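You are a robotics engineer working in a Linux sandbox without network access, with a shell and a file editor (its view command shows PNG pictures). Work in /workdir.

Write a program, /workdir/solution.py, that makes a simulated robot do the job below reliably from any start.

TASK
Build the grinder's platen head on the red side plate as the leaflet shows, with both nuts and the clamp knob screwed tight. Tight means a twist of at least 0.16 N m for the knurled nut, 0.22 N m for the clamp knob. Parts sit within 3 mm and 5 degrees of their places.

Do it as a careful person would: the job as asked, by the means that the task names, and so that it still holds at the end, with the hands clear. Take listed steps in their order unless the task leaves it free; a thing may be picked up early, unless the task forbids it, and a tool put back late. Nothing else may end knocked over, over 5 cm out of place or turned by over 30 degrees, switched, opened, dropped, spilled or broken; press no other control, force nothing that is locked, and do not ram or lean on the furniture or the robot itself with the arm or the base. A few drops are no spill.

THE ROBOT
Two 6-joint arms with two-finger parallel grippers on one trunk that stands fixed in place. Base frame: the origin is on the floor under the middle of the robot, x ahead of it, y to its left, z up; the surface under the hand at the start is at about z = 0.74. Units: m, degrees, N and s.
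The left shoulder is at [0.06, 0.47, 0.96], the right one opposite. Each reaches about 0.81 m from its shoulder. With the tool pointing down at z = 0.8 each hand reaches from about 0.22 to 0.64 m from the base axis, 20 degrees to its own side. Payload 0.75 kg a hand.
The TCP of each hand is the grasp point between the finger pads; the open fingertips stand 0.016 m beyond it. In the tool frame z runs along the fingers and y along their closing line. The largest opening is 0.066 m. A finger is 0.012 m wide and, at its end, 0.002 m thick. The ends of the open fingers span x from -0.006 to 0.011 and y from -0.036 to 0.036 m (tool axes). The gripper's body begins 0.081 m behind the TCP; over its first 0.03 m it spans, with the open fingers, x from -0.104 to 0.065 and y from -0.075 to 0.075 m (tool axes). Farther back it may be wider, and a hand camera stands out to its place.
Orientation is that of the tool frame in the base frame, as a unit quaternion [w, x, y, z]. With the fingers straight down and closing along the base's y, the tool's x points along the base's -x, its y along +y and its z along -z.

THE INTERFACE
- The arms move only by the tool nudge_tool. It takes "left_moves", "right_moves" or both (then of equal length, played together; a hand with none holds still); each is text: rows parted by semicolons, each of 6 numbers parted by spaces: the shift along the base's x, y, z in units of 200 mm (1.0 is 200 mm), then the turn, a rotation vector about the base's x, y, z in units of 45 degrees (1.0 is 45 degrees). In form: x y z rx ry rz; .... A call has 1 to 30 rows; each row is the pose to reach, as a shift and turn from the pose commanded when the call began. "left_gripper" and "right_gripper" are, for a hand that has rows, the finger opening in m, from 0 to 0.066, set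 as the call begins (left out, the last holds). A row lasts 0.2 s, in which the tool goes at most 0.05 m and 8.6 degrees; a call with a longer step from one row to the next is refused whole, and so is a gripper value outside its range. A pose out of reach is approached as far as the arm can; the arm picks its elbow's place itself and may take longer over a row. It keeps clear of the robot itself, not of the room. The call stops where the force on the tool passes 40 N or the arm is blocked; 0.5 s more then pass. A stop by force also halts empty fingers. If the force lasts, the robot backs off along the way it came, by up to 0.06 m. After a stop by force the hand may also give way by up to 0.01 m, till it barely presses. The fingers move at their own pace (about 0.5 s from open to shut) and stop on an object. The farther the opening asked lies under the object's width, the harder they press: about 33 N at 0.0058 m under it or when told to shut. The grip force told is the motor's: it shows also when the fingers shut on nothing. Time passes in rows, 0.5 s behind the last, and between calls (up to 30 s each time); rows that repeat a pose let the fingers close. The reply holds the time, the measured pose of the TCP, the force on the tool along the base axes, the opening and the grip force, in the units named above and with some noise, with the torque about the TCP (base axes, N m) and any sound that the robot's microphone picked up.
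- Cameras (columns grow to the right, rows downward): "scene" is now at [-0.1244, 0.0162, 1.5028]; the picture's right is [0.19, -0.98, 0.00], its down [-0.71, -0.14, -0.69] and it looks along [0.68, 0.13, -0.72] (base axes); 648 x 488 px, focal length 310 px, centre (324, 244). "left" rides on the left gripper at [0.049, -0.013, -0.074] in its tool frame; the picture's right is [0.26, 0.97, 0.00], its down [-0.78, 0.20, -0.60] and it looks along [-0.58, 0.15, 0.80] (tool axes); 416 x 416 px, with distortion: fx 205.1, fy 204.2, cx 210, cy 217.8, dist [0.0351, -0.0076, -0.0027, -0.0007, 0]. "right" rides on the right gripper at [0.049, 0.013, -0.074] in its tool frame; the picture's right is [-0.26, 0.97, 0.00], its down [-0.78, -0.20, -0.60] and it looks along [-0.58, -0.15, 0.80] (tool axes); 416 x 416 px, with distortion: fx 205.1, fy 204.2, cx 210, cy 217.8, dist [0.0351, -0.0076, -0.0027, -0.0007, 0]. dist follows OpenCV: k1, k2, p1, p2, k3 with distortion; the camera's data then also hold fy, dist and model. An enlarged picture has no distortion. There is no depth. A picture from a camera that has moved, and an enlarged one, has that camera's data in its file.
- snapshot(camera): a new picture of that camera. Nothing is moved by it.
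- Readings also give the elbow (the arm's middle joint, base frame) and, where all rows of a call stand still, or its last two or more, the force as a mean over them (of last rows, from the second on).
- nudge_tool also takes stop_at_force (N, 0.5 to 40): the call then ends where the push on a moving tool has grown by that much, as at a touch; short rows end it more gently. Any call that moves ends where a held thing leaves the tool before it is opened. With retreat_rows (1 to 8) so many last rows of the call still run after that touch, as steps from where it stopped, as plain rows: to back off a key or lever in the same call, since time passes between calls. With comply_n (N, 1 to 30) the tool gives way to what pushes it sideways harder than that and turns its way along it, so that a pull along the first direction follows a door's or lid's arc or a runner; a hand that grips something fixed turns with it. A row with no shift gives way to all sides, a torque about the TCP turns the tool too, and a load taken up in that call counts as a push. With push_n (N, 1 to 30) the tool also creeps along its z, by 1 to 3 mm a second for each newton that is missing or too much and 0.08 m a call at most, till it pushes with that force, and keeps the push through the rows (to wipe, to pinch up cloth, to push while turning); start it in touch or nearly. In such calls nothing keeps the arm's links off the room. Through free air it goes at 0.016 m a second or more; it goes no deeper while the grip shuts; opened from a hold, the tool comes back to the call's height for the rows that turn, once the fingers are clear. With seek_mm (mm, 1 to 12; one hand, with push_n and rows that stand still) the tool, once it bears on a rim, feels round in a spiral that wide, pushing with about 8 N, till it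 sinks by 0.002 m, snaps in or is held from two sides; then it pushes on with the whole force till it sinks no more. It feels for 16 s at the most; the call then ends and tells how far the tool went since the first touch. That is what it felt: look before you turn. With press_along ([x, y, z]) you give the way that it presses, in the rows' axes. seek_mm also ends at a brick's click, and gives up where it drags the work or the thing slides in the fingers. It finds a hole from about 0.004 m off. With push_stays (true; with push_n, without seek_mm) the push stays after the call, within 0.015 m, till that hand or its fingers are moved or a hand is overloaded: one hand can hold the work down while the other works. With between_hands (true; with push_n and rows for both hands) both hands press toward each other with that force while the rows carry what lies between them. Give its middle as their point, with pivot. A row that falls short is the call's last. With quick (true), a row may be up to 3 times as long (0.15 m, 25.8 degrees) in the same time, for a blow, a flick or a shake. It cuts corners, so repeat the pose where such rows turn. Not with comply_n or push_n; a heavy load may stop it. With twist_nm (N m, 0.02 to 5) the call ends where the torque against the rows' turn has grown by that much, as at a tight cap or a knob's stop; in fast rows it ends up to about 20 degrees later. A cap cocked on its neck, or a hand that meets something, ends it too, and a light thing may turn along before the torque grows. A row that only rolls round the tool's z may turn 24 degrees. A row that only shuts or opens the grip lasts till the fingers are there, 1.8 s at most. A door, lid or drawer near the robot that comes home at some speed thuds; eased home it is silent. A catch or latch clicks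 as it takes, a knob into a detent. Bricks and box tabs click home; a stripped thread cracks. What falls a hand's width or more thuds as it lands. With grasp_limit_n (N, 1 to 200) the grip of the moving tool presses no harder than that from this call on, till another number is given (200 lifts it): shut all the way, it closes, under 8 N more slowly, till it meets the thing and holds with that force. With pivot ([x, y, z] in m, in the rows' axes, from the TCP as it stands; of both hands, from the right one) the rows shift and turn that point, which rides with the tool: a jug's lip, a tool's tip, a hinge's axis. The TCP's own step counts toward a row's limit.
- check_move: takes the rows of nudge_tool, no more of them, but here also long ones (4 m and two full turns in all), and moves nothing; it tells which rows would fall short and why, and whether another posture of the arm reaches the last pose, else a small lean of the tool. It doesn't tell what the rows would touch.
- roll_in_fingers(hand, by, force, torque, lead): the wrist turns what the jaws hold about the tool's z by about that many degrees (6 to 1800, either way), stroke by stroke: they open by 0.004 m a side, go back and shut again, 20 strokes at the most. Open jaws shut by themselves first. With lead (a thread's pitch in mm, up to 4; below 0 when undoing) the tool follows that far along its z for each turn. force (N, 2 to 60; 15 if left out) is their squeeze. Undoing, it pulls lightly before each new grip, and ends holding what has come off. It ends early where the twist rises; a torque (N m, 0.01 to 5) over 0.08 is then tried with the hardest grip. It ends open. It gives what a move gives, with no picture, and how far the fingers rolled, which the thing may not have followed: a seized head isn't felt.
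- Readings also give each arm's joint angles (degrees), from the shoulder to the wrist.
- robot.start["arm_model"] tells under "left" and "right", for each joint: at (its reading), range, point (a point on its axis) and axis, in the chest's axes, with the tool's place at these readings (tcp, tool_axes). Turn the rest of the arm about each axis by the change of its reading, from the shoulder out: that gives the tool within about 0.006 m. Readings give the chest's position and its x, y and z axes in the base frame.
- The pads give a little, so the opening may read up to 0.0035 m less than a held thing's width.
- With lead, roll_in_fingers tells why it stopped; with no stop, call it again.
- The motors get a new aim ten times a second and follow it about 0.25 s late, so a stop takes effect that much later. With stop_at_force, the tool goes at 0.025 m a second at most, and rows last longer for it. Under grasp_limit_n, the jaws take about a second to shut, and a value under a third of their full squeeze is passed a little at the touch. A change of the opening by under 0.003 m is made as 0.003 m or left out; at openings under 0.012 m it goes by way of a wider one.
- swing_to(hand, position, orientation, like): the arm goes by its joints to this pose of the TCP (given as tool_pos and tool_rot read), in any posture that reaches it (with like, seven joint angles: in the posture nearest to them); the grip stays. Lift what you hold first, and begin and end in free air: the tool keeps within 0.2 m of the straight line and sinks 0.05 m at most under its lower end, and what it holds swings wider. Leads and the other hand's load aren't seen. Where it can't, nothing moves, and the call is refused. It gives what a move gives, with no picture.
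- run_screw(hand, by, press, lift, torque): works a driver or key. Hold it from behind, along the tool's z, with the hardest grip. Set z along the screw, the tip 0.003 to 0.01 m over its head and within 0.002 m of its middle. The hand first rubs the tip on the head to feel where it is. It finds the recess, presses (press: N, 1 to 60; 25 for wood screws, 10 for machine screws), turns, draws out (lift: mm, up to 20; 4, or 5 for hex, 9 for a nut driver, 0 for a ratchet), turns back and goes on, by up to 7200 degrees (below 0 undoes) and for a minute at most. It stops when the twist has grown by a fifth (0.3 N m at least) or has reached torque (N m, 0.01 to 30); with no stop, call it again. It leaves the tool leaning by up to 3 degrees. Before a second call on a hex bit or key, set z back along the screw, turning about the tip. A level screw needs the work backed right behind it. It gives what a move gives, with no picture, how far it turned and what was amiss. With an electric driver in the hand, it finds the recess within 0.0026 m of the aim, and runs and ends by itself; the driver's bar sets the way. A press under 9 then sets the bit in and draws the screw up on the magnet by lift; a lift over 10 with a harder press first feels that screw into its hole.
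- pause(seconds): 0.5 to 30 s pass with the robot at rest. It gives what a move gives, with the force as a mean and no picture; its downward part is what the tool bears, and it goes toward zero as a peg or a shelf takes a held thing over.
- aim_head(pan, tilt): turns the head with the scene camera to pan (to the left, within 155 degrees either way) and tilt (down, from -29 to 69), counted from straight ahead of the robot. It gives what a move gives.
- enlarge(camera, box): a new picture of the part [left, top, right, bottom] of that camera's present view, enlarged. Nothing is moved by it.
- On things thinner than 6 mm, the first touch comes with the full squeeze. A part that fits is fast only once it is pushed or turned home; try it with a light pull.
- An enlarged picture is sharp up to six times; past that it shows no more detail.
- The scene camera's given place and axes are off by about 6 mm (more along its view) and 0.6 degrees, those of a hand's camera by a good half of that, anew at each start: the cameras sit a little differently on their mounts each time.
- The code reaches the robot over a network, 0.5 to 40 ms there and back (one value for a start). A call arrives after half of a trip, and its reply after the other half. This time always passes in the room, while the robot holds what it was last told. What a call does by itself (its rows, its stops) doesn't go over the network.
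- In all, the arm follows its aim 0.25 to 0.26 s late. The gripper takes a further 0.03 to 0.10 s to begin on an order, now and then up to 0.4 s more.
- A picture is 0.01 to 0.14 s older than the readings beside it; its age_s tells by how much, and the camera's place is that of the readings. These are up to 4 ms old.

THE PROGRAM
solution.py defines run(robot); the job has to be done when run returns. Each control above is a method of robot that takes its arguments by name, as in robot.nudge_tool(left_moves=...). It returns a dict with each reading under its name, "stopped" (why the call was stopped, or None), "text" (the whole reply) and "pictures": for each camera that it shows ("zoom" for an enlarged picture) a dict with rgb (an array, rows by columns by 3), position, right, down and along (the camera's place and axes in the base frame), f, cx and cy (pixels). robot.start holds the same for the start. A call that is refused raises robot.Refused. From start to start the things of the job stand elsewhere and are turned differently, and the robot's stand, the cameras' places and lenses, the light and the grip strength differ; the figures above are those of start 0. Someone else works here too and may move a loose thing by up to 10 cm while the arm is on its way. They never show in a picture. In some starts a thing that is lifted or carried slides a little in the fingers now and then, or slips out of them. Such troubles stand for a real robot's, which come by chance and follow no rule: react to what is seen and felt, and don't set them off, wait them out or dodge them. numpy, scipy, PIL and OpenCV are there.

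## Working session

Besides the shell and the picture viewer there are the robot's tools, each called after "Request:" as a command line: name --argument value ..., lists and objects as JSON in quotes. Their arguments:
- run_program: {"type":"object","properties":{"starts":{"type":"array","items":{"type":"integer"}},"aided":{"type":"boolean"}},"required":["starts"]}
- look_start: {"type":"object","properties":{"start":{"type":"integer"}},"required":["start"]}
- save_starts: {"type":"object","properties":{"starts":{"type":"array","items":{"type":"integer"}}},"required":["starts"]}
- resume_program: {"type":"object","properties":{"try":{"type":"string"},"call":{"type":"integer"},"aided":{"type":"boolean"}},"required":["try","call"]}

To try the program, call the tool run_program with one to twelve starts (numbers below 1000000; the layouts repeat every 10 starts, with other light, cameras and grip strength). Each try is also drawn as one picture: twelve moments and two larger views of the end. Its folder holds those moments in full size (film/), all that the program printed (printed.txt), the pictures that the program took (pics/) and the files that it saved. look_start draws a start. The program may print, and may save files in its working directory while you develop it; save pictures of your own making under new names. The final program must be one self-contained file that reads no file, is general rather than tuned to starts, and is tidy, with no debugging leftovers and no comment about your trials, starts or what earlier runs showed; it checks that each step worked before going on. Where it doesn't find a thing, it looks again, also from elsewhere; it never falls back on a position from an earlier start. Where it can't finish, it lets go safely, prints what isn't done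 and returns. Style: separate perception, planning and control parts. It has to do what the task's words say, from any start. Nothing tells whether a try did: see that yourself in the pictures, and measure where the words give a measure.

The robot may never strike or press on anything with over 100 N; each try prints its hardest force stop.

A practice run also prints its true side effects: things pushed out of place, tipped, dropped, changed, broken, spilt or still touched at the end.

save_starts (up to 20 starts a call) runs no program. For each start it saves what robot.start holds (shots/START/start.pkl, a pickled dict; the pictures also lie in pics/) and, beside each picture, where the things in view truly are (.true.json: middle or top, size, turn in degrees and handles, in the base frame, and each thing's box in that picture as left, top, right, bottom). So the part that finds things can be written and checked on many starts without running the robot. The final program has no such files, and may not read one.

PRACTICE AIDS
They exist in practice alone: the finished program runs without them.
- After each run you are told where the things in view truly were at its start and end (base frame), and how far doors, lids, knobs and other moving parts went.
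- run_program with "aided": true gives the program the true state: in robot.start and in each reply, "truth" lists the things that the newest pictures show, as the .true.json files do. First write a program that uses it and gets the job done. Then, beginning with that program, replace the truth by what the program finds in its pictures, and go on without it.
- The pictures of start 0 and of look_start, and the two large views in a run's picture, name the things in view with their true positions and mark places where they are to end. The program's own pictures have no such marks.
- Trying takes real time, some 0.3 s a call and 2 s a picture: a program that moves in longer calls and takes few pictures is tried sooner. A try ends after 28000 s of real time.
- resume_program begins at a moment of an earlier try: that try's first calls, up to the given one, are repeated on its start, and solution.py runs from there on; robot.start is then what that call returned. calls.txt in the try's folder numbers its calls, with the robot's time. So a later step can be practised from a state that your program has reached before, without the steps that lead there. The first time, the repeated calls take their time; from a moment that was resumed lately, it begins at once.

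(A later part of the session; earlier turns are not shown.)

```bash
        """Lets go and turns the hand back by the angle of the last stroke."""
        self.release()
        self.thing.pose = raised(self.carry.goal, height)
        self.arm.follow([self.thing.pose @ turn(2, back) @ self.carry.grasp
                         for back in np.linspace(-angle, 0, int(angle / (7 * DEG)) + 2)])

    def catch(self, height, offset=(0, 0, 0)):
        """Gives the part a stroke and a light pull. Lets go only if the thread holds it down.

        Returns the part's height on its thread, or infinity if it came up.
        """
        arm, thread = self.arm, self.seat.thread
        pose = frame(offset) @ raised(self.carry.goal, height - 4 * MM)
        angle, _ = self.stroke(pose, self.carry.stroke, 37 * DEG, thread.torque)
        pressed = arm.tips
        arm.line(raised(pressed, 10 * MM), 3 * MM, free=False)
        say("  pull", angle / DEG, difference(arm.tips, pressed)[:3] * 1000, np.round(self.torques[-3:], 2).tolist())  #DBG
        if arm.tips[2, 3] - pressed[2, 3] > 5.5 * MM:
            self.aloft = True
            return np.inf
        arm.line(pressed, 3 * MM, free=False)
        height = max(height - thread.pitch * angle / (2 * np.pi), 0.0)
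        self.wind_back(height, angle)
        return height

    def take_up(self, height):
        """Goes on with a part that is on its pin already; returns its height on the thread."""
        grasp = raised(self.carry.goal, height) @ self.carry.grasp
        self.cell.travel(self.arm, raised(grasp, self.kind.height - HOLDS[self.kind] + 2 * HOVER), self.carry.opening)
        self.cell.fix(self.arm)
        self.regrip(height)
        height = self.catch(height)
        return height if np.isfinite(height) else self.enter()

    def screw(self, height):
        """Runs the part down its thread from a height, stroke by stroke, until it is tight."""
        thread = self.seat.thread
        turned, free, stiff, firm = 0.0, 0.0, 0, 0
        for count in range(90):
            self.regrip(height)
            pose = raised(self.carry.goal, height - 1.5 * MM)
            if stiff:
                angle, twisting = self.stroke(pose, 26 * DEG, 13 * DEG, 1.6 * thread.torque)
            else:
                piece = (37 if height > 1.2 * thread.pitch else 19) * DEG
                angle, twisting = self.stroke(pose, self.carry.stroke, piece, 0.6 * thread.torque)
            free = 0.0 if twisting > 0.6 * thread.torque else free + angle
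            stiff, firm = (stiff + (not free), firm + (twisting > thread.torque)) if free < 70 * DEG else (0, 0)
            turned += angle
            height = max(height - thread.pitch * angle / (2 * np.pi), 0.0)
            say("  stroke", count, height * 1000, angle / DEG, np.round(self.torques[-3:], 2).tolist(), stiff, firm, self.arm.opening * 1000, [(t['centre'], t['yaw'], t['tilt']) for t in TRUTH.get('now', []) if NAMES.get(t['name']) is self.kind and apart(t['centre'], self.seat.pose[:3, 3]) < 0.03])  #DBG
            self.wind_back(height, angle)
            if firm >= 5 or stiff >= 12:
                if not firm:
                    print("The %s is at its stop, but its twist reads low." % self.kind.name)
                return
            if count % 5 == 4:
                above = self.look_at_seat(height)
                height = max(above, 0.0) if abs(above - height) > 2.5 * MM else height
            if turned * thread.pitch / (2 * np.pi) > 1.6 * thread.travel:
                break
        raise Trouble("the %s did not come tight" % self.kind.name)


# ======================================================================================
# The job
# ======================================================================================

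MOST_TROUBLES = 8       # in one step


def carry_on(cell, kind, seat, search):
    """The handling that next brings a part of this kind nearer to the seat; None once one is on it."""
    bench = cell.bench
    for thing in bench.having("lost", kind):
        search.find(thing)
        if thing.state == "fitted":
            return None
    things = bench.having("loose", kind)
    things = ([thing for thing in things if proud(kind, thing.pose, seat) is not None]
              or [thing for thing in things if thing.leaning or bench.over_plate(thing.middle)] or things)
    calibrations = {side: arm.calibration for side, arm in cell.arms.items()}
    thing, carry, goal = choose_carry(calibrations, bench, things, seat)
    say("CARRY", kind.name, carry.side, "cost", float(carry.cost), "tilt", 180 - lean(carry.grasp) / DEG, 180 - lean(carry.source @ carry.approach) / DEG, "from", carry.source[:3, 3] * 1000, lean(carry.source) / DEG, "to", carry.goal[:3, 3] * 1000, lean(carry.goal) / DEG, heading(carry.goal) / DEG, "stroke", carry.stroke / DEG)  #DBG
    return Handling(cell, thing, carry, goal)


def bring(cell, kind, seat):
    """Gets a part of this kind onto its seat, and tries anew after each trouble."""
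    search, handling, troubles = Search(cell, seat), None, []
    for _ in range(4 * MOST_TROUBLES):
        try:
            if handling:
                handling.break_off()
                handling = None
            if len(troubles) >= MOST_TROUBLES or sum(isinstance(each, Missing) for each in troubles) >= 2:
                break
            handling = carry_on(cell, kind, seat, search)
            if handling:
                handling.run()
            if not handling or handling.thing.state == "fitted":
                return
            handling = None
        except (Trouble, cell.robot.Refused) as trouble:
            troubles.append(trouble)
            say("TROUBLE", trouble)  #DBG
            checkpoint(cell, 'trouble')  #DBG
    raise Trouble(troubles[-1] if troubles else "the %s does not get there" % kind.name)


def assemble(cell):
    """Takes the leaflet's steps in their order; returns those that are not done."""
    steps = assembly_steps(cell.bench.plate)
    for done, (kind, _, seat) in enumerate(steps):
        if done < len(cell.bench.having("fitted")): continue  #DBG
        checkpoint(cell, kind.name.replace(' ', ''))  #DBG
        try:
            bring(cell, kind, seat)
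        except Trouble as trouble:
            print("Stopped: %s." % trouble)
            return steps[done:]
    checkpoint(cell, 'end')  #DBG
    return []


def run(robot):
    robot = Spy(robot)  #DBG
    cell = Cell(robot)
    try:
        cell.prepare()
    except (Trouble, robot.Refused) as trouble:
        print("Not done: nothing is assembled, as %s." % trouble)
        return
    left = assemble(cell)
    for kind, where, _ in left:
        print("Not done: the %s %s." % (kind.name, where))
    if not left:
        print("The platen head is built.")
    with suppress(Trouble, robot.Refused):
        cell.park()
    save()  #DBG
EOF
cat > /tmp/e.py <<'EOF'
from ed import sub
sub('10_geometry.py','''    """A step did not work."""
''','''    """A step did not work."""


class Missing(Trouble):
    """A part is nowhere to be seen."""
''')
sub('10_geometry.py','from dataclasses','from contextlib import suppress\nfrom dataclasses')
sub('50_planning.py','HOVER = 16 * MM\n','HOVER = 16 * MM\nSEATED = 2.8 * MM               # how far the rim of a seated part may seem to stand proud\n')
sub('40_perception.py','def bare_table','''def agreed(sightings, views):
    """The posture of a part that suits two views best, as it is fitted in the last of them."""
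    pairs = [[refit_stray(view, sighting.kind, sighting.pose, 8 * MM) for view in views] for sighting in sightings]
    return max((second._replace(score=(one.score + second.score) / 2
                                * ramp(abs(one.pose[:3, 2] @ second.pose[:3, 2]), np.cos(35 * DEG), np.cos(12 * DEG)))
                for one, second in pairs), key=by_score)


def distinct(sightings, last):
    """The fair sightings at separate places; the best, and those near the last known place, first."""
    def middle(sighting):
        return apply(sighting.pose, sighting.kind.middle)

    chosen = []
    for sighting in sorted(sightings, key=lambda each: 0.6 * apart(middle(each), last) - each.score):
        if sighting.score > 0.45 and all(apart(middle(sighting), middle(other)) > 25 * MM for other in chosen):
            chosen.append(sighting)
    return chosen


def bare_table''')
s=open('/workdir/src/90_dbg.py').read()
s=s.replace("job = Job(robot)","job = Cell(robot)")
s=s.replace("class Spy:",'''def show_strays(v, S, tag):
    if v is None: return say(' ', tag, 'no view')
    show(v, [(s.kind.shape, s.pose) for s in S[:1]], '%s %.2f' % (tag, S[0].score if S else 0))
    say(' ', tag, [(round(float(s.score), 2), (apply(s.pose, s.kind.middle) * 1000).round().astype(int).tolist(), int(lean(s.pose) / DEG)) for s in S[:3]])
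BUDGET = [2600]
class Overrun(BaseException): pass
class Spy:''')
s=s.replace("            r = f(**kw); CALLS[0] += 1\n","            if CALLS[0] > BUDGET[0]: save(); raise Overrun()\n            r = f(**kw); CALLS[0] += 1\n")
s=s.replace("""    c = apply(pose, np.array([-0.0108 * (thing.kind is PLATEN), 0, thing.kind.height / 2]))
""","""    c = apply(pose, np.array([-0.0108 * (thing.kind is PLATEN), 0, thing.kind.height / 2]))
    P = JOB[0].bench.plate[:3, 3]; c = c + [0.49 - P[0], 0.1 * (P[1] > 0.05) - P[1], 0]
""")
s=s.replace("def checkpoint(job, tag):\n","def checkpoint(job, tag):\n    JOB[:] = [job]\n")
open('/workdir/src/90_dbg.py','w').write(s)
EOF
PYTHONPATH=. python3 /tmp/e.py; python3 build.py; python3 -m pyflakes sol.py 2>&1 | head
```

```text
python3.13: No module named pyflakes
```

```bash
cd /workdir && ls && wc -l src/*.py
```

```text
an1.py
an2.py
an3.py
an4.py
an5.py
an6.py
an7.py
an8.py
ba1.py
ba2.py
build.py
col0.py
col1.py
col2.py
det0.py
det1.py
det2.py
dr0.py
dr1.py
dr2.py
dv.py
ed.py
fing0.py
geo0.py
kin0.py
kn0.py
kn1.py
ld.py
lib0.py
mont.py
nut0.py
pics
plat0.py
poses0.pkl
rs.py
runs
shots
sol.py
solution.py
src
src_021
src_023
start0
vis0.py
x1.py
x2.py
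x3.py
x4.py
x5.py
x6.py
   141 src/10_geometry.py
   257 src/20_shapes.py
   124 src/30_arm_model.py
   466 src/40_perception.py
   253 src/50_planning.py
   157 src/60_control.py
   247 src/70_cell.py
   341 src/80_job.py
    89 src/90_dbg.py
  2075 total
```

```bash
cd /workdir && cat src/00*.py src/10_geometry.py src/20_shapes.py src/30_arm_model.py
```

```text
"""Builds the platen head of a belt grinder with two arms.

The parts are, in order: geometry, the shapes of the things, the arm model, perception,
planning, control and the job. Lengths are in metres, and poses are 4x4 matrices in the base
frame. A hand's pose is that of the point midway between its fingertips.
"""
from collections import namedtuple
from contextlib import suppress
from dataclasses import dataclass, field, replace
from itertools import islice
from operator import attrgetter, itemgetter
import pickle, time  #DBG

import cv2
import numpy as np
from scipy.spatial import ConvexHull
from scipy.spatial.transform import Rotation

MM = 0.001
DEG = np.pi / 180
UP = np.array([0.0, 0.0, 1.0])
first = itemgetter(0)
by_score = attrgetter("score")


class Trouble(Exception):
    """A step did not work."""


class Missing(Trouble):
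    """A part is nowhere to be seen."""


# ======================================================================================
# Geometry
# ======================================================================================

def frame(position=(0, 0, 0), rotation=None):
    pose = np.eye(4)
    pose[:3, 3] = position
    if rotation is not None:
        pose[:3, :3] = rotation
    return pose


def inverse(pose):
    return frame(-pose[:3, :3].T @ pose[:3, 3], pose[:3, :3].T)


def apply(pose, points):
    return points @ pose[:3, :3].T + pose[:3, 3]


def twist(x):
    """The pose with the shift x[:3] and the rotation vector x[3:]."""
    return frame(x[:3], Rotation.from_rotvec(x[3:]).as_matrix())


def untwist(pose):
    return np.r_[pose[:3, 3], Rotation.from_matrix(pose[:3, :3]).as_rotvec()]


def turn(axis, angle):
    """The pose that is turned about the axis with this index."""
    i, j = (axis + 1) % 3, (axis + 2) % 3
    pose = np.eye(4)
    pose[i, i] = pose[j, j] = np.cos(angle)
    pose[j, i] = np.sin(angle)
    pose[i, j] = -pose[j, i]
    return pose


def raised(pose, height):
    return frame(UP * height) @ pose


def difference(a, b):
    """The shift and the turn, in base axes, that lead from pose b to pose a."""
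    return np.r_[a[:3, 3] - b[:3, 3], Rotation.from_matrix(a[:3, :3] @ b[:3, :3].T).as_rotvec()]


def displaced(pose, x):
    """The pose shifted by x[:3] and turned about its own origin by x[3:], in base axes."""
    return frame(pose[:3, 3] + x[:3], Rotation.from_rotvec(x[3:]).as_matrix() @ pose[:3, :3])


def between(a, b, step, angle):
    """Evenly spaced poses after a, up to and including b."""
    x = difference(b, a)
    count = int(np.ceil(max(np.linalg.norm(x[:3]) / step, np.linalg.norm(x[3:]) / angle, 1)))
    return [displaced(a, x * k / count) for k in range(1, count + 1)]


def heading(pose):
    return np.arctan2(pose[1, 0], pose[0, 0])


def lean(pose):
    return np.arccos(np.clip(pose[2, 2], -1, 1))


def upright(pose):
    return frame(pose[:3, 3]) @ turn(2, heading(pose))


def unspun(pose, like):
    """A round part's pose, turned about the part's own axis to be as near as may be to another."""
    rest = pose[:3, :3].T @ like[:3, :3]
    return pose @ turn(2, np.arctan2(rest[1, 0] - rest[0, 1], rest[0, 0] + rest[1, 1]))


def apart(a, b):
    """The level distance of two points."""
    return np.linalg.norm(np.asarray(a)[..., :2] - np.asarray(b)[..., :2], axis=-1)


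def grid(*axes):
    return np.stack(np.meshgrid(*axes, indexing="ij"), -1).reshape(-1, len(axes))


def span(half, step):
    count = int(round(half / step))
    return np.arange(-count, count + 1) * step


def lathe(profile, centre=(0, 0), sides=48):
    """Points on the circles (radius, height) about an upright axis; given in mm."""
    angles = np.arange(sides) * 2 * np.pi / sides
    circle = np.c_[np.cos(angles), np.sin(angles)]
    return MM * np.vstack([np.c_[circle * r + centre, np.full(sides, z)] for r, z in profile])


def drum(radius, chamfer, height, foot=0):
    top = foot + height
    return lathe([(radius - chamfer, foot), (radius, foot + chamfer),
                  (radius, top - chamfer), (radius - chamfer, top)])


def block(xs, ys, zs):
    """The points of a lattice; given in mm."""
    return MM * grid(xs, ys, zs)
# ======================================================================================
# Shapes of the things
# ======================================================================================

TABLE = 0.74
BOARD_TOP = TABLE + 9 * MM
PEG_SEAT = TABLE + 17 * MM
PEG_TOP = TABLE + 27 * MM
PLATE_TOP = TABLE + 56 * MM
AXLE_TOP = 85.2 * MM
STUD_TOP = 20.5 * MM
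AXLES = {"left": MM * np.array([0, 90, 0]), "right": MM * np.array([0, -90, 0])}
STUD = MM * np.array([14, 0, 0])
PLATEN_FOOT = 8 * MM
PLATEN_FACE = -36.35 * MM

# How the colour changes from outside an outline to its inside.
REDDER = np.array([1.0, -1.0, 0.0])
BLUER = np.array([-1.0, 0.0, 1.0])
YELLOWER = np.array([0.0, 1.0, -1.0])
DARKER = np.full(3, -0.5)
EITHER = np.zeros(3)


def solid(points):
    """The face planes of the convex body round these points."""
    return np.unique(ConvexHull(points).equations.round(6), axis=0)


def post(radius, foot, top, centre=(0, 0)):
    return solid(lathe([(radius, foot), (radius, top)], centre, 24))


class Shape:
    """Convex features (points, colour change) that show as outlines, and convex solids.

    Knurls and lobes make the true outline stray from the features by up to rough.
    """

    def __init__(self, features=(), solids=(), rough=0.0):
        self.features, self.solids, self.rough = list(features), list(solids), rough

    def __add__(self, other):
        return Shape(self.features + other.features, self.solids + other.solids)

    def at(self, pose):
        back = inverse(pose)
        return Shape([(apply(pose, points), cue) for points, cue in self.features],
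                     [planes @ back for planes in self.solids], self.rough)


def plate_shape():
    corners = np.array([[-26.64, -117.8], [25.81, -117.8], [85.03, -39.77],
                        [85.03, 39.77], [25.81, 117.8], [-26.64, 117.8]])
    sides = corners - np.roll(corners, 1, 0)
    normals = sides[:, ::-1] * [1, -1] / np.linalg.norm(sides, axis=1, keepdims=True)
    rim, edge = [], []
    for corner, a, b in zip(corners, normals, np.roll(normals, -1, 0)):
        centre = corner - 15.7 * (a + b) / (1 + a @ b)
        angles = np.arctan2(a[1], a[0]) + np.arccos(a @ b) * np.linspace(0, 1, 8)
        arc = np.c_[np.cos(angles), np.sin(angles)]
        rim += [np.c_[centre + radius * arc, [z] * 8]
                for radius, z in ((14.86, 0), (15.7, -0.84), (15.7, -9.71), (14.86, -10.55))]
        edge += [np.c_[centre + 15.2 * arc[[0, 2, 5, 7]], [z] * 4] for z in (0, -10.55)]
    shape = Shape([(MM * np.vstack(rim), REDDER)], [solid(MM * np.vstack(edge))])
    for side in (1, -1):
        axle, pin = (0, 90 * side), (14, 25 * side)
        shape += Shape([(lathe([(5.9, 0), (5.9, 71.5)], axle), EITHER),
                        (lathe([(5, 72.5), (5, 83.1), (2.9, 85.2)], axle), EITHER),
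                        (lathe([(3.7, 0), (3.7, 9.85), (2.5, 11.05)], pin), -REDDER)],
                       [post(5.9, 0.6, 71.3, axle), post(5, 69, 84, axle)])
    shape += Shape([(lathe([(4.05, 0), (4.05, 18.4), (1.9, 20.5)], (14, 0)), -REDDER)]
                   + [(lathe([(4.3, 0), (3, 1)], (x, 0)), -REDDER) for x in (52.3, 72.35)],
                   [post(4, 0.6, 19, (14, 0)), solid(block((95, 185), (-30, 30), (-56, 8)))])
    return shape


def platen_shape():
    face = np.vstack([block((-38.6, -34.1), (-58, 58), (0, 63.3)),
                      block((-39.3, -33.4), (-57.3, 57.3), (0, 63.3)),
                      block((-38.6, -34.1), (-57.3, 57.3), (0, 64))])
    foot = block((-33.4, 17.7), (-37, 37), (0, 8))
    holes = [(lathe([(4.2, 8)], (0, y)), DARKER) for y in (-25, 0, 25)]
    return Shape([(face, EITHER), (foot, EITHER)] + holes, [solid(face), solid(foot)], 0.1 * MM)


def hand_shape(opening):
    """The fingers, in the frame of their tips."""
    solids = []
    for side in (1, -1):
        inner = opening / 2 / MM
        finger = np.vstack([block((-5, 5), (inner, inner + 1.6), (0,)),
                            block((-27.3, 18), (inner + 6.2, inner + 30), (-65,))])
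        root = block((-30, 30), (inner + 4, inner + 30), (-100, -55))
        solids += [solid(finger * [1, side, 1]), solid(root * [1, side, 1])]
    return Shape([], solids)


def fingertip_shape(opening):
    """The outlines of the fingers' ends; a collar hides where the model is cut off."""
    shape = Shape()
    for side in (1, -1):
        inner = opening / 2 / MM
        finger = np.vstack([block((-4.95,), (inner, inner + 1.6), (-0.26,)),
                            block((4.95,), (inner, inner + 1.6), (0,)),
                            block((-15.2, 10.95), (inner + 2.86, inner + 14.87), (-30,))])
        collar = block((-17, 13), (inner + 1, inner + 17), (-32, -26))
        shape += Shape([(finger * [1, side, 1], DARKER)], [solid(collar * [1, side, 1])])
    return shape


def hand_points(opening):
    """Points on the underside of the whole gripper, in the frame of the fingertips."""
    inner = opening / 2 / MM
    finger = np.vstack([block(np.linspace(-5 - 0.343 * up, 5 + 0.2 * up, 3 + up // 20),
                              inner + np.linspace(0.095 * up, 1.6 + 0.44 * up, 2 + up // 30), (-up,))
                        for up in range(0, 71, 7)])
    return np.vstack([finger, finger * [1, -1, 1],
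                      block(span(30, 10), span(75, 10), (-97,)),
                      block(np.arange(36, 67, 10), span(30, 10), (-84,)),
                      block(np.arange(-112, -30, 10), span(30, 10), (-106,))])


@dataclass(eq=False)
class Kind:
    """A kind of part. Its frame has its origin in the middle of its underside."""
    name: str
    radius: float
    height: float
    shape: Shape
    skin: np.ndarray            # points all over its surface
    colour: str
    coloured: np.ndarray        # points that show the colour when seen from above
    plain: np.ndarray           # points that do not
    middle: np.ndarray          # the middle of its coloured bulk
    ends: tuple = (np.eye(4),)  # the frames in which it is the same
    mass: float = 0.0           # in kg, where it is enough to weigh an arm down

    @property
    def any_side(self):
        """Its colour from wherever it is seen: steel is a darker grey only from the front."""
        return "steel" if self.colour == "grey" else self.colour


def ring(name, radius, height, body, circles, colour, coloured, plain, rough=0.1):
    """A round part that is the same either way up; the circles (radius, cue) are on both ends."""
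    faces = [(lathe([(size, z)]), cue) for size, cue in circles for z in (0, height)]
    skin = lathe([(radius, z) for z in np.linspace(0, height, 2 + height // 15)], sides=16)
    return Kind(name, radius * MM, height * MM, Shape([body] + faces, [post(radius, 0, height)], rough * MM),
                skin, colour, lathe(coloured, sides=8), lathe(plain, sides=8), UP * height * MM / 2,
                (np.eye(4), frame(UP * height * MM) @ turn(0, np.pi)))


def wheel(name, cue, colour):
    return ring(name, 25.4, 48, (drum(25.18, 1.15, 48), cue), [(20.48, -cue)],
                colour, [(22.8, 48)], [(18.3, 48)])


PLATE = plate_shape()
SPACER = ring("spacer", 10, 12, (drum(9.93, 0.39, 12), DARKER), [],
              "black", [(8, 12)], [(19, 6)])
BEARING = ring("bearing", 16, 10, (drum(15.86, 0.56, 10), EITHER), [(13.45, REDDER), (9.38, -REDDER)],
               "red", [(11.3, 10)], [(7, 10), (15.3, 10)])
SLEEVE = ring("sleeve", 9, 36, (drum(8.88, 0.12, 36), YELLOWER), [(6.7, DARKER)],
              "brass", [(5, 8), (5, 18), (7.6, 36)], [(16, 36)], 0.15)
BLACK_WHEEL = wheel("black wheel", DARKER, "black")
BLUE_WHEEL = wheel("blue wheel", BLUER, "blue")
WASHER = ring("washer", 12, 5, (drum(11.95, 0.44, 5), REDDER), [],
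              "orange", [(9.3, 5)], [(18, 3)])
NUT = ring("nut", 15, 14, (drum(14.4, 1, 14), EITHER), [(13.84, EITHER), (6.19, EITHER)],
           "steel", [(10, 14)], [(24, 7)], 0.15)
KNOB = Kind("clamp knob", 17 * MM, 77 * MM,
            Shape([(lathe([(16.35, 61), (16.35, 74), (13.85, 77)]), DARKER),
                   (lathe([(8, 0), (8, 62)]), EITHER)],
                  [post(16.4, 60.5, 75), post(8, 0, 62)], 0.25 * MM),
            lathe([(8, 0), (8, 20), (8, 40), (17, 61), (17, 77)], sides=16),
            "black", lathe([(5, 77), (12, 75)], sides=8), lathe([(27, 70)], sides=8), UP * 69 * MM)
PLATEN = Kind("platen", 70 * MM, 64 * MM, platen_shape(),
              np.vstack([block((-39.3, -33.4), span(58, 5.8), (0, 32, 64)),
                         block(np.linspace(-33.4, 17.7, 7), span(37, 7.4), (0,))]),
              "grey", block((-37,), (-52, -26, 0, 26, 52), (10, 32, 56)),
              np.vstack([block((-37,), (-68, 68), (10, 32, 56)),
                         block((-44,), (-40, 0, 40), (-8,))]),
              np.array([PLATEN_FACE, 0, 32 * MM]), mass=0.55)
STOCK = {SPACER: 2, BEARING: 4, SLEEVE: 2, BLACK_WHEEL: 1, BLUE_WHEEL: 1,
         WASHER: 2, NUT: 2, PLATEN: 1, KNOB: 1}
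BOARDS = ((SPACER, BEARING, WASHER, KNOB), (SLEEVE, NUT))       # the parts that stand on pegs
FURNITURE = [solid(block((0, 1000), (-1000, 1000), (700, TABLE / MM))),     # the table
             solid(block((-300, 205), (-1000, 1000), (700, 850)))]          # the robot's deck


@dataclass(eq=False)
class Thing:
    kind: Kind
    pose: np.ndarray
    state: str = "loose"        # or "fitted", or "lost": then the pose is only a guess

    @property
    def place(self):
        return self.pose[:3, 3]

    @property
    def middle(self):
        return apply(self.pose, self.kind.middle)

    @property
    def skin(self):
        return apply(self.pose, self.kind.skin)

    @property
    def solids(self):
        return self.kind.shape.at(self.pose).solids

    @property
    def leaning(self):
        return lean(self.pose) > 4 * DEG


@dataclass
class Bench:
    """What is known of the plate, the peg boards and the parts."""
    plate: np.ndarray
    things: list = field(default_factory=list)
    boards: list = field(default_factory=list)      # the solids of the boards and their pegs
    free_spots: np.ndarray = None       # rows of x, y and the radius of bare table round them
    misses: list = field(default_factory=list)      # the hand's poses at grasps that failed

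    def having(self, state, kind=None):
        return [thing for thing in self.things if thing.state == state and kind in (None, thing.kind)]

    def add_boards(self):
        """Notes the boards and their pegs, from the parts that stand on them."""
        for kinds in BOARDS:
            pegs = np.float32([thing.place[:2] / MM for thing in self.having("loose") if thing.kind in kinds])
            if len(pegs):
                middle, size, angle = cv2.minAreaRect(pegs)
                corners = cv2.boxPoints((middle, tuple(side + 62 for side in size), angle))
                self.boards.append(solid(np.array([(*corner * MM, z) for corner in corners
                                                   for z in (TABLE, BOARD_TOP)])))
                self.boards += [post(6, BOARD_TOP / MM, PEG_TOP / MM, peg) for peg in pegs]

    def fixture(self):
        """The plate with the parts that are on it, in the plate's frame."""
        return sum((thing.kind.shape.at(inverse(self.plate) @ thing.pose)
                    for thing in self.having("fitted")), PLATE)

    def over_plate(self, place):
        return (PLATE.solids[0] @ inverse(self.plate) @ np.r_[place[:2], PLATE_TOP - 5 * MM, 1]).max() < 5 * MM

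    def screens(self, without=None):
        """The solids that may hide a part from a camera."""
        return PLATE.at(self.plate).solids + [planes for thing in self.things for planes in thing.solids
                                              if thing is not without and thing.state != "lost"]

    def obstacles(self, without=None):
        return (PLATE.at(self.plate).solids + self.boards + FURNITURE
                + [planes for thing in self.things for planes in thing.solids if thing is not without])
# ======================================================================================
# Arm model
# ======================================================================================

UPPER_ARM = np.array([0.05955, 0, 0.3])
FOREARM = 0.3
WRIST_TO_TCP = 0.1997
TCP_TO_TIPS = frame((1.8 * MM, 0, 16 * MM))
ELBOW_STRAIGHT = np.arctan2(UPPER_ARM[0], UPPER_ARM[2])
LINKS = np.array([[0, 0, 0], [0, 0, 0], UPPER_ARM, [0, 0, 0.2], [0, 0, 0.1], [0, 0, 0.1047]])
LINK_MASSES = np.array([0, 0.8, 0.32, 0.41, 0.12, 0.75])
LINK_CENTRES = np.array([[0, 0, 0], [0.01, 0, 0.21], [0, 0, 0.105],
                         [0, 0, 0.05], [0, 0, 0.045], [-0.012, 0, 0]])
JOINT_AXES = (2, 1, 1, 2, 1, 2)
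JOINT_LOW = np.array([-175, -104, 2, -175, -105, -175]) * DEG
JOINT_HIGH = np.array([175, 70, 178, 175, 126, 175]) * DEG


def reserve(joints):
    """The angle that is left before a joint's end or before elbow or wrist is too nearly straight."""
    return min(joints[2] - ELBOW_STRAIGHT - 15 * DEG, 3 * (joints[4] - 10 * DEG),
               3 * min((joints - JOINT_LOW).min(), (JOINT_HIGH - joints).min()) - 3 * DEG)


class Kinematics:
    """An arm as drawn: six joint angles give the pose of its TCP."""

    def __init__(self, side):
        sign = -1 if side == "left" else 1
        self.shoulder = np.array([0.06, -0.47 * sign, 0.96])
        self.signs = np.array([sign, 1, 1, sign, 1, sign])

    def links(self, joints):
        pose, poses = frame(self.shoulder), []
        for link, axis, angle in zip(LINKS, JOINT_AXES, joints * self.signs):
            pose = pose @ frame(link) @ turn(axis, angle)
            poses.append(pose)
        return poses

    def tool(self, joints):
        return self.links(joints)[-1] @ frame((0, 0, WRIST_TO_TCP - LINKS[5, 2]))

    def joints(self, tool):
        """The elbow-up angles for a pose; beyond reach, those of the stretched arm."""
        wrist = tool[:3, 3] - WRIST_TO_TCP * tool[:3, 2] - self.shoulder
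        upper = np.linalg.norm(UPPER_ARM)
        bend = np.arccos(np.clip(
            (wrist @ wrist - upper ** 2 - FOREARM ** 2) / (2 * upper * FOREARM), -1, 1))
        swing = np.arctan2(wrist[1], wrist[0])
        lift = (np.arctan2(np.hypot(*wrist[:2]), wrist[2]) - ELBOW_STRAIGHT
                - np.arctan2(FOREARM * np.sin(bend), upper + FOREARM * np.cos(bend)))
        elbow = bend + ELBOW_STRAIGHT
        rest = (turn(2, swing) @ turn(1, lift + elbow)).T[:3, :3] @ tool[:3, :3]
        return self.signs * [swing, lift, elbow, np.arctan2(rest[1, 2], rest[0, 2]),
                             np.arccos(np.clip(rest[2, 2], -1, 1)),
                             np.arctan2(rest[2, 1], -rest[2, 0])]

    def axes(self, links):
        return np.array([link[:3, axis] for link, axis in zip(links, JOINT_AXES)]) * self.signs[:, None]

    def jacobian(self, joints):
        links = self.links(joints)
        axes, origins = self.axes(links), np.array([link[:3, 3] for link in links])
        return np.c_[np.cross(axes, self.tool(joints)[:3, 3] - origins), axes].T

    def weight_torques(self, joints):
        links = self.links(joints)
        centres = np.array([apply(link, centre) for link, centre in zip(links, LINK_CENTRES)])
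        levers = [LINK_MASSES[k:] @ (centres[k:] - links[k][:3, 3]) for k in range(6)]
        return (self.axes(links) * np.cross(levers, -9.81 * UP)).sum(1)


class Calibration:
    """Where an arm's camera and fingertips truly are, learned from sightings of the plate.

    The unknowns are the joints' zero errors, their give under the arm's weight, a shift
    of the shoulder and the camera's error on its mount.
    """
    SPREAD = np.r_[[2 * DEG] * 6, np.array([0.001, 0.1, 0.1, 0.3, 0.5, 0.001]) * DEG,
                   [8 * MM] * 3, [1.5 * MM] * 3, [0.4 * DEG] * 3]
    SCATTER = np.diag(np.r_[[0.8 * MM] * 3, [0.2 * DEG] * 3] ** 2)

    def __init__(self, kinematics, mount):
        self.kinematics = kinematics
        self.mount = mount
        self.errors = np.zeros(len(self.SPREAD))
        self.sightings = []

    @property
    def tips_in_camera(self):
        return inverse(self.mount) @ TCP_TO_TIPS

    def camera(self, joints, errors=None, torques=None):
        errors = self.errors if errors is None else errors
        torques = self.kinematics.weight_torques(joints) if torques is None else torques
        tool = self.kinematics.tool(joints + errors[:6] + errors[6:12] * torques)
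        return frame(errors[12:15]) @ tool @ self.mount @ twist(errors[15:])

    def tips(self, joints):
        return self.camera(joints) @ self.tips_in_camera

    def joints(self, tips):
        """The joint readings at which the fingertips have this pose."""
        errors = self.errors
        true = self.kinematics.joints(
            frame(-errors[12:15]) @ tips @ inverse(self.mount @ twist(errors[15:]) @ self.tips_in_camera))
        return true - errors[:6] - errors[6:12] * self.kinematics.weight_torques(true - errors[:6])

    def learn(self, joints, seen, plate, information):
        """Takes in that the camera saw the plate at the pose seen, in the camera's frame."""
        covariance = np.linalg.inv(information + np.eye(6)) + self.SCATTER
        self.sightings.append((joints, self.kinematics.weight_torques(joints), seen,
                               np.linalg.cholesky(np.linalg.inv(covariance)).T))

        def misfit(errors):
            return np.concatenate([errors / self.SPREAD] + [
                weight @ difference(self.camera(angles, errors, torques) @ sight, plate)
                for angles, torques, sight, weight in self.sightings])

        for _ in range(3 if len(self.sightings) < 8 else 1):
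            now = misfit(self.errors)
            slopes = np.stack([misfit(self.errors + nudge) - now
                               for nudge in np.diag(self.SPREAD * 1e-3)], 1) * 1e3
            self.errors = self.errors - self.SPREAD * np.linalg.lstsq(slopes, now, rcond=None)[0]cat: 'src/00*.py': No such file or directory
```

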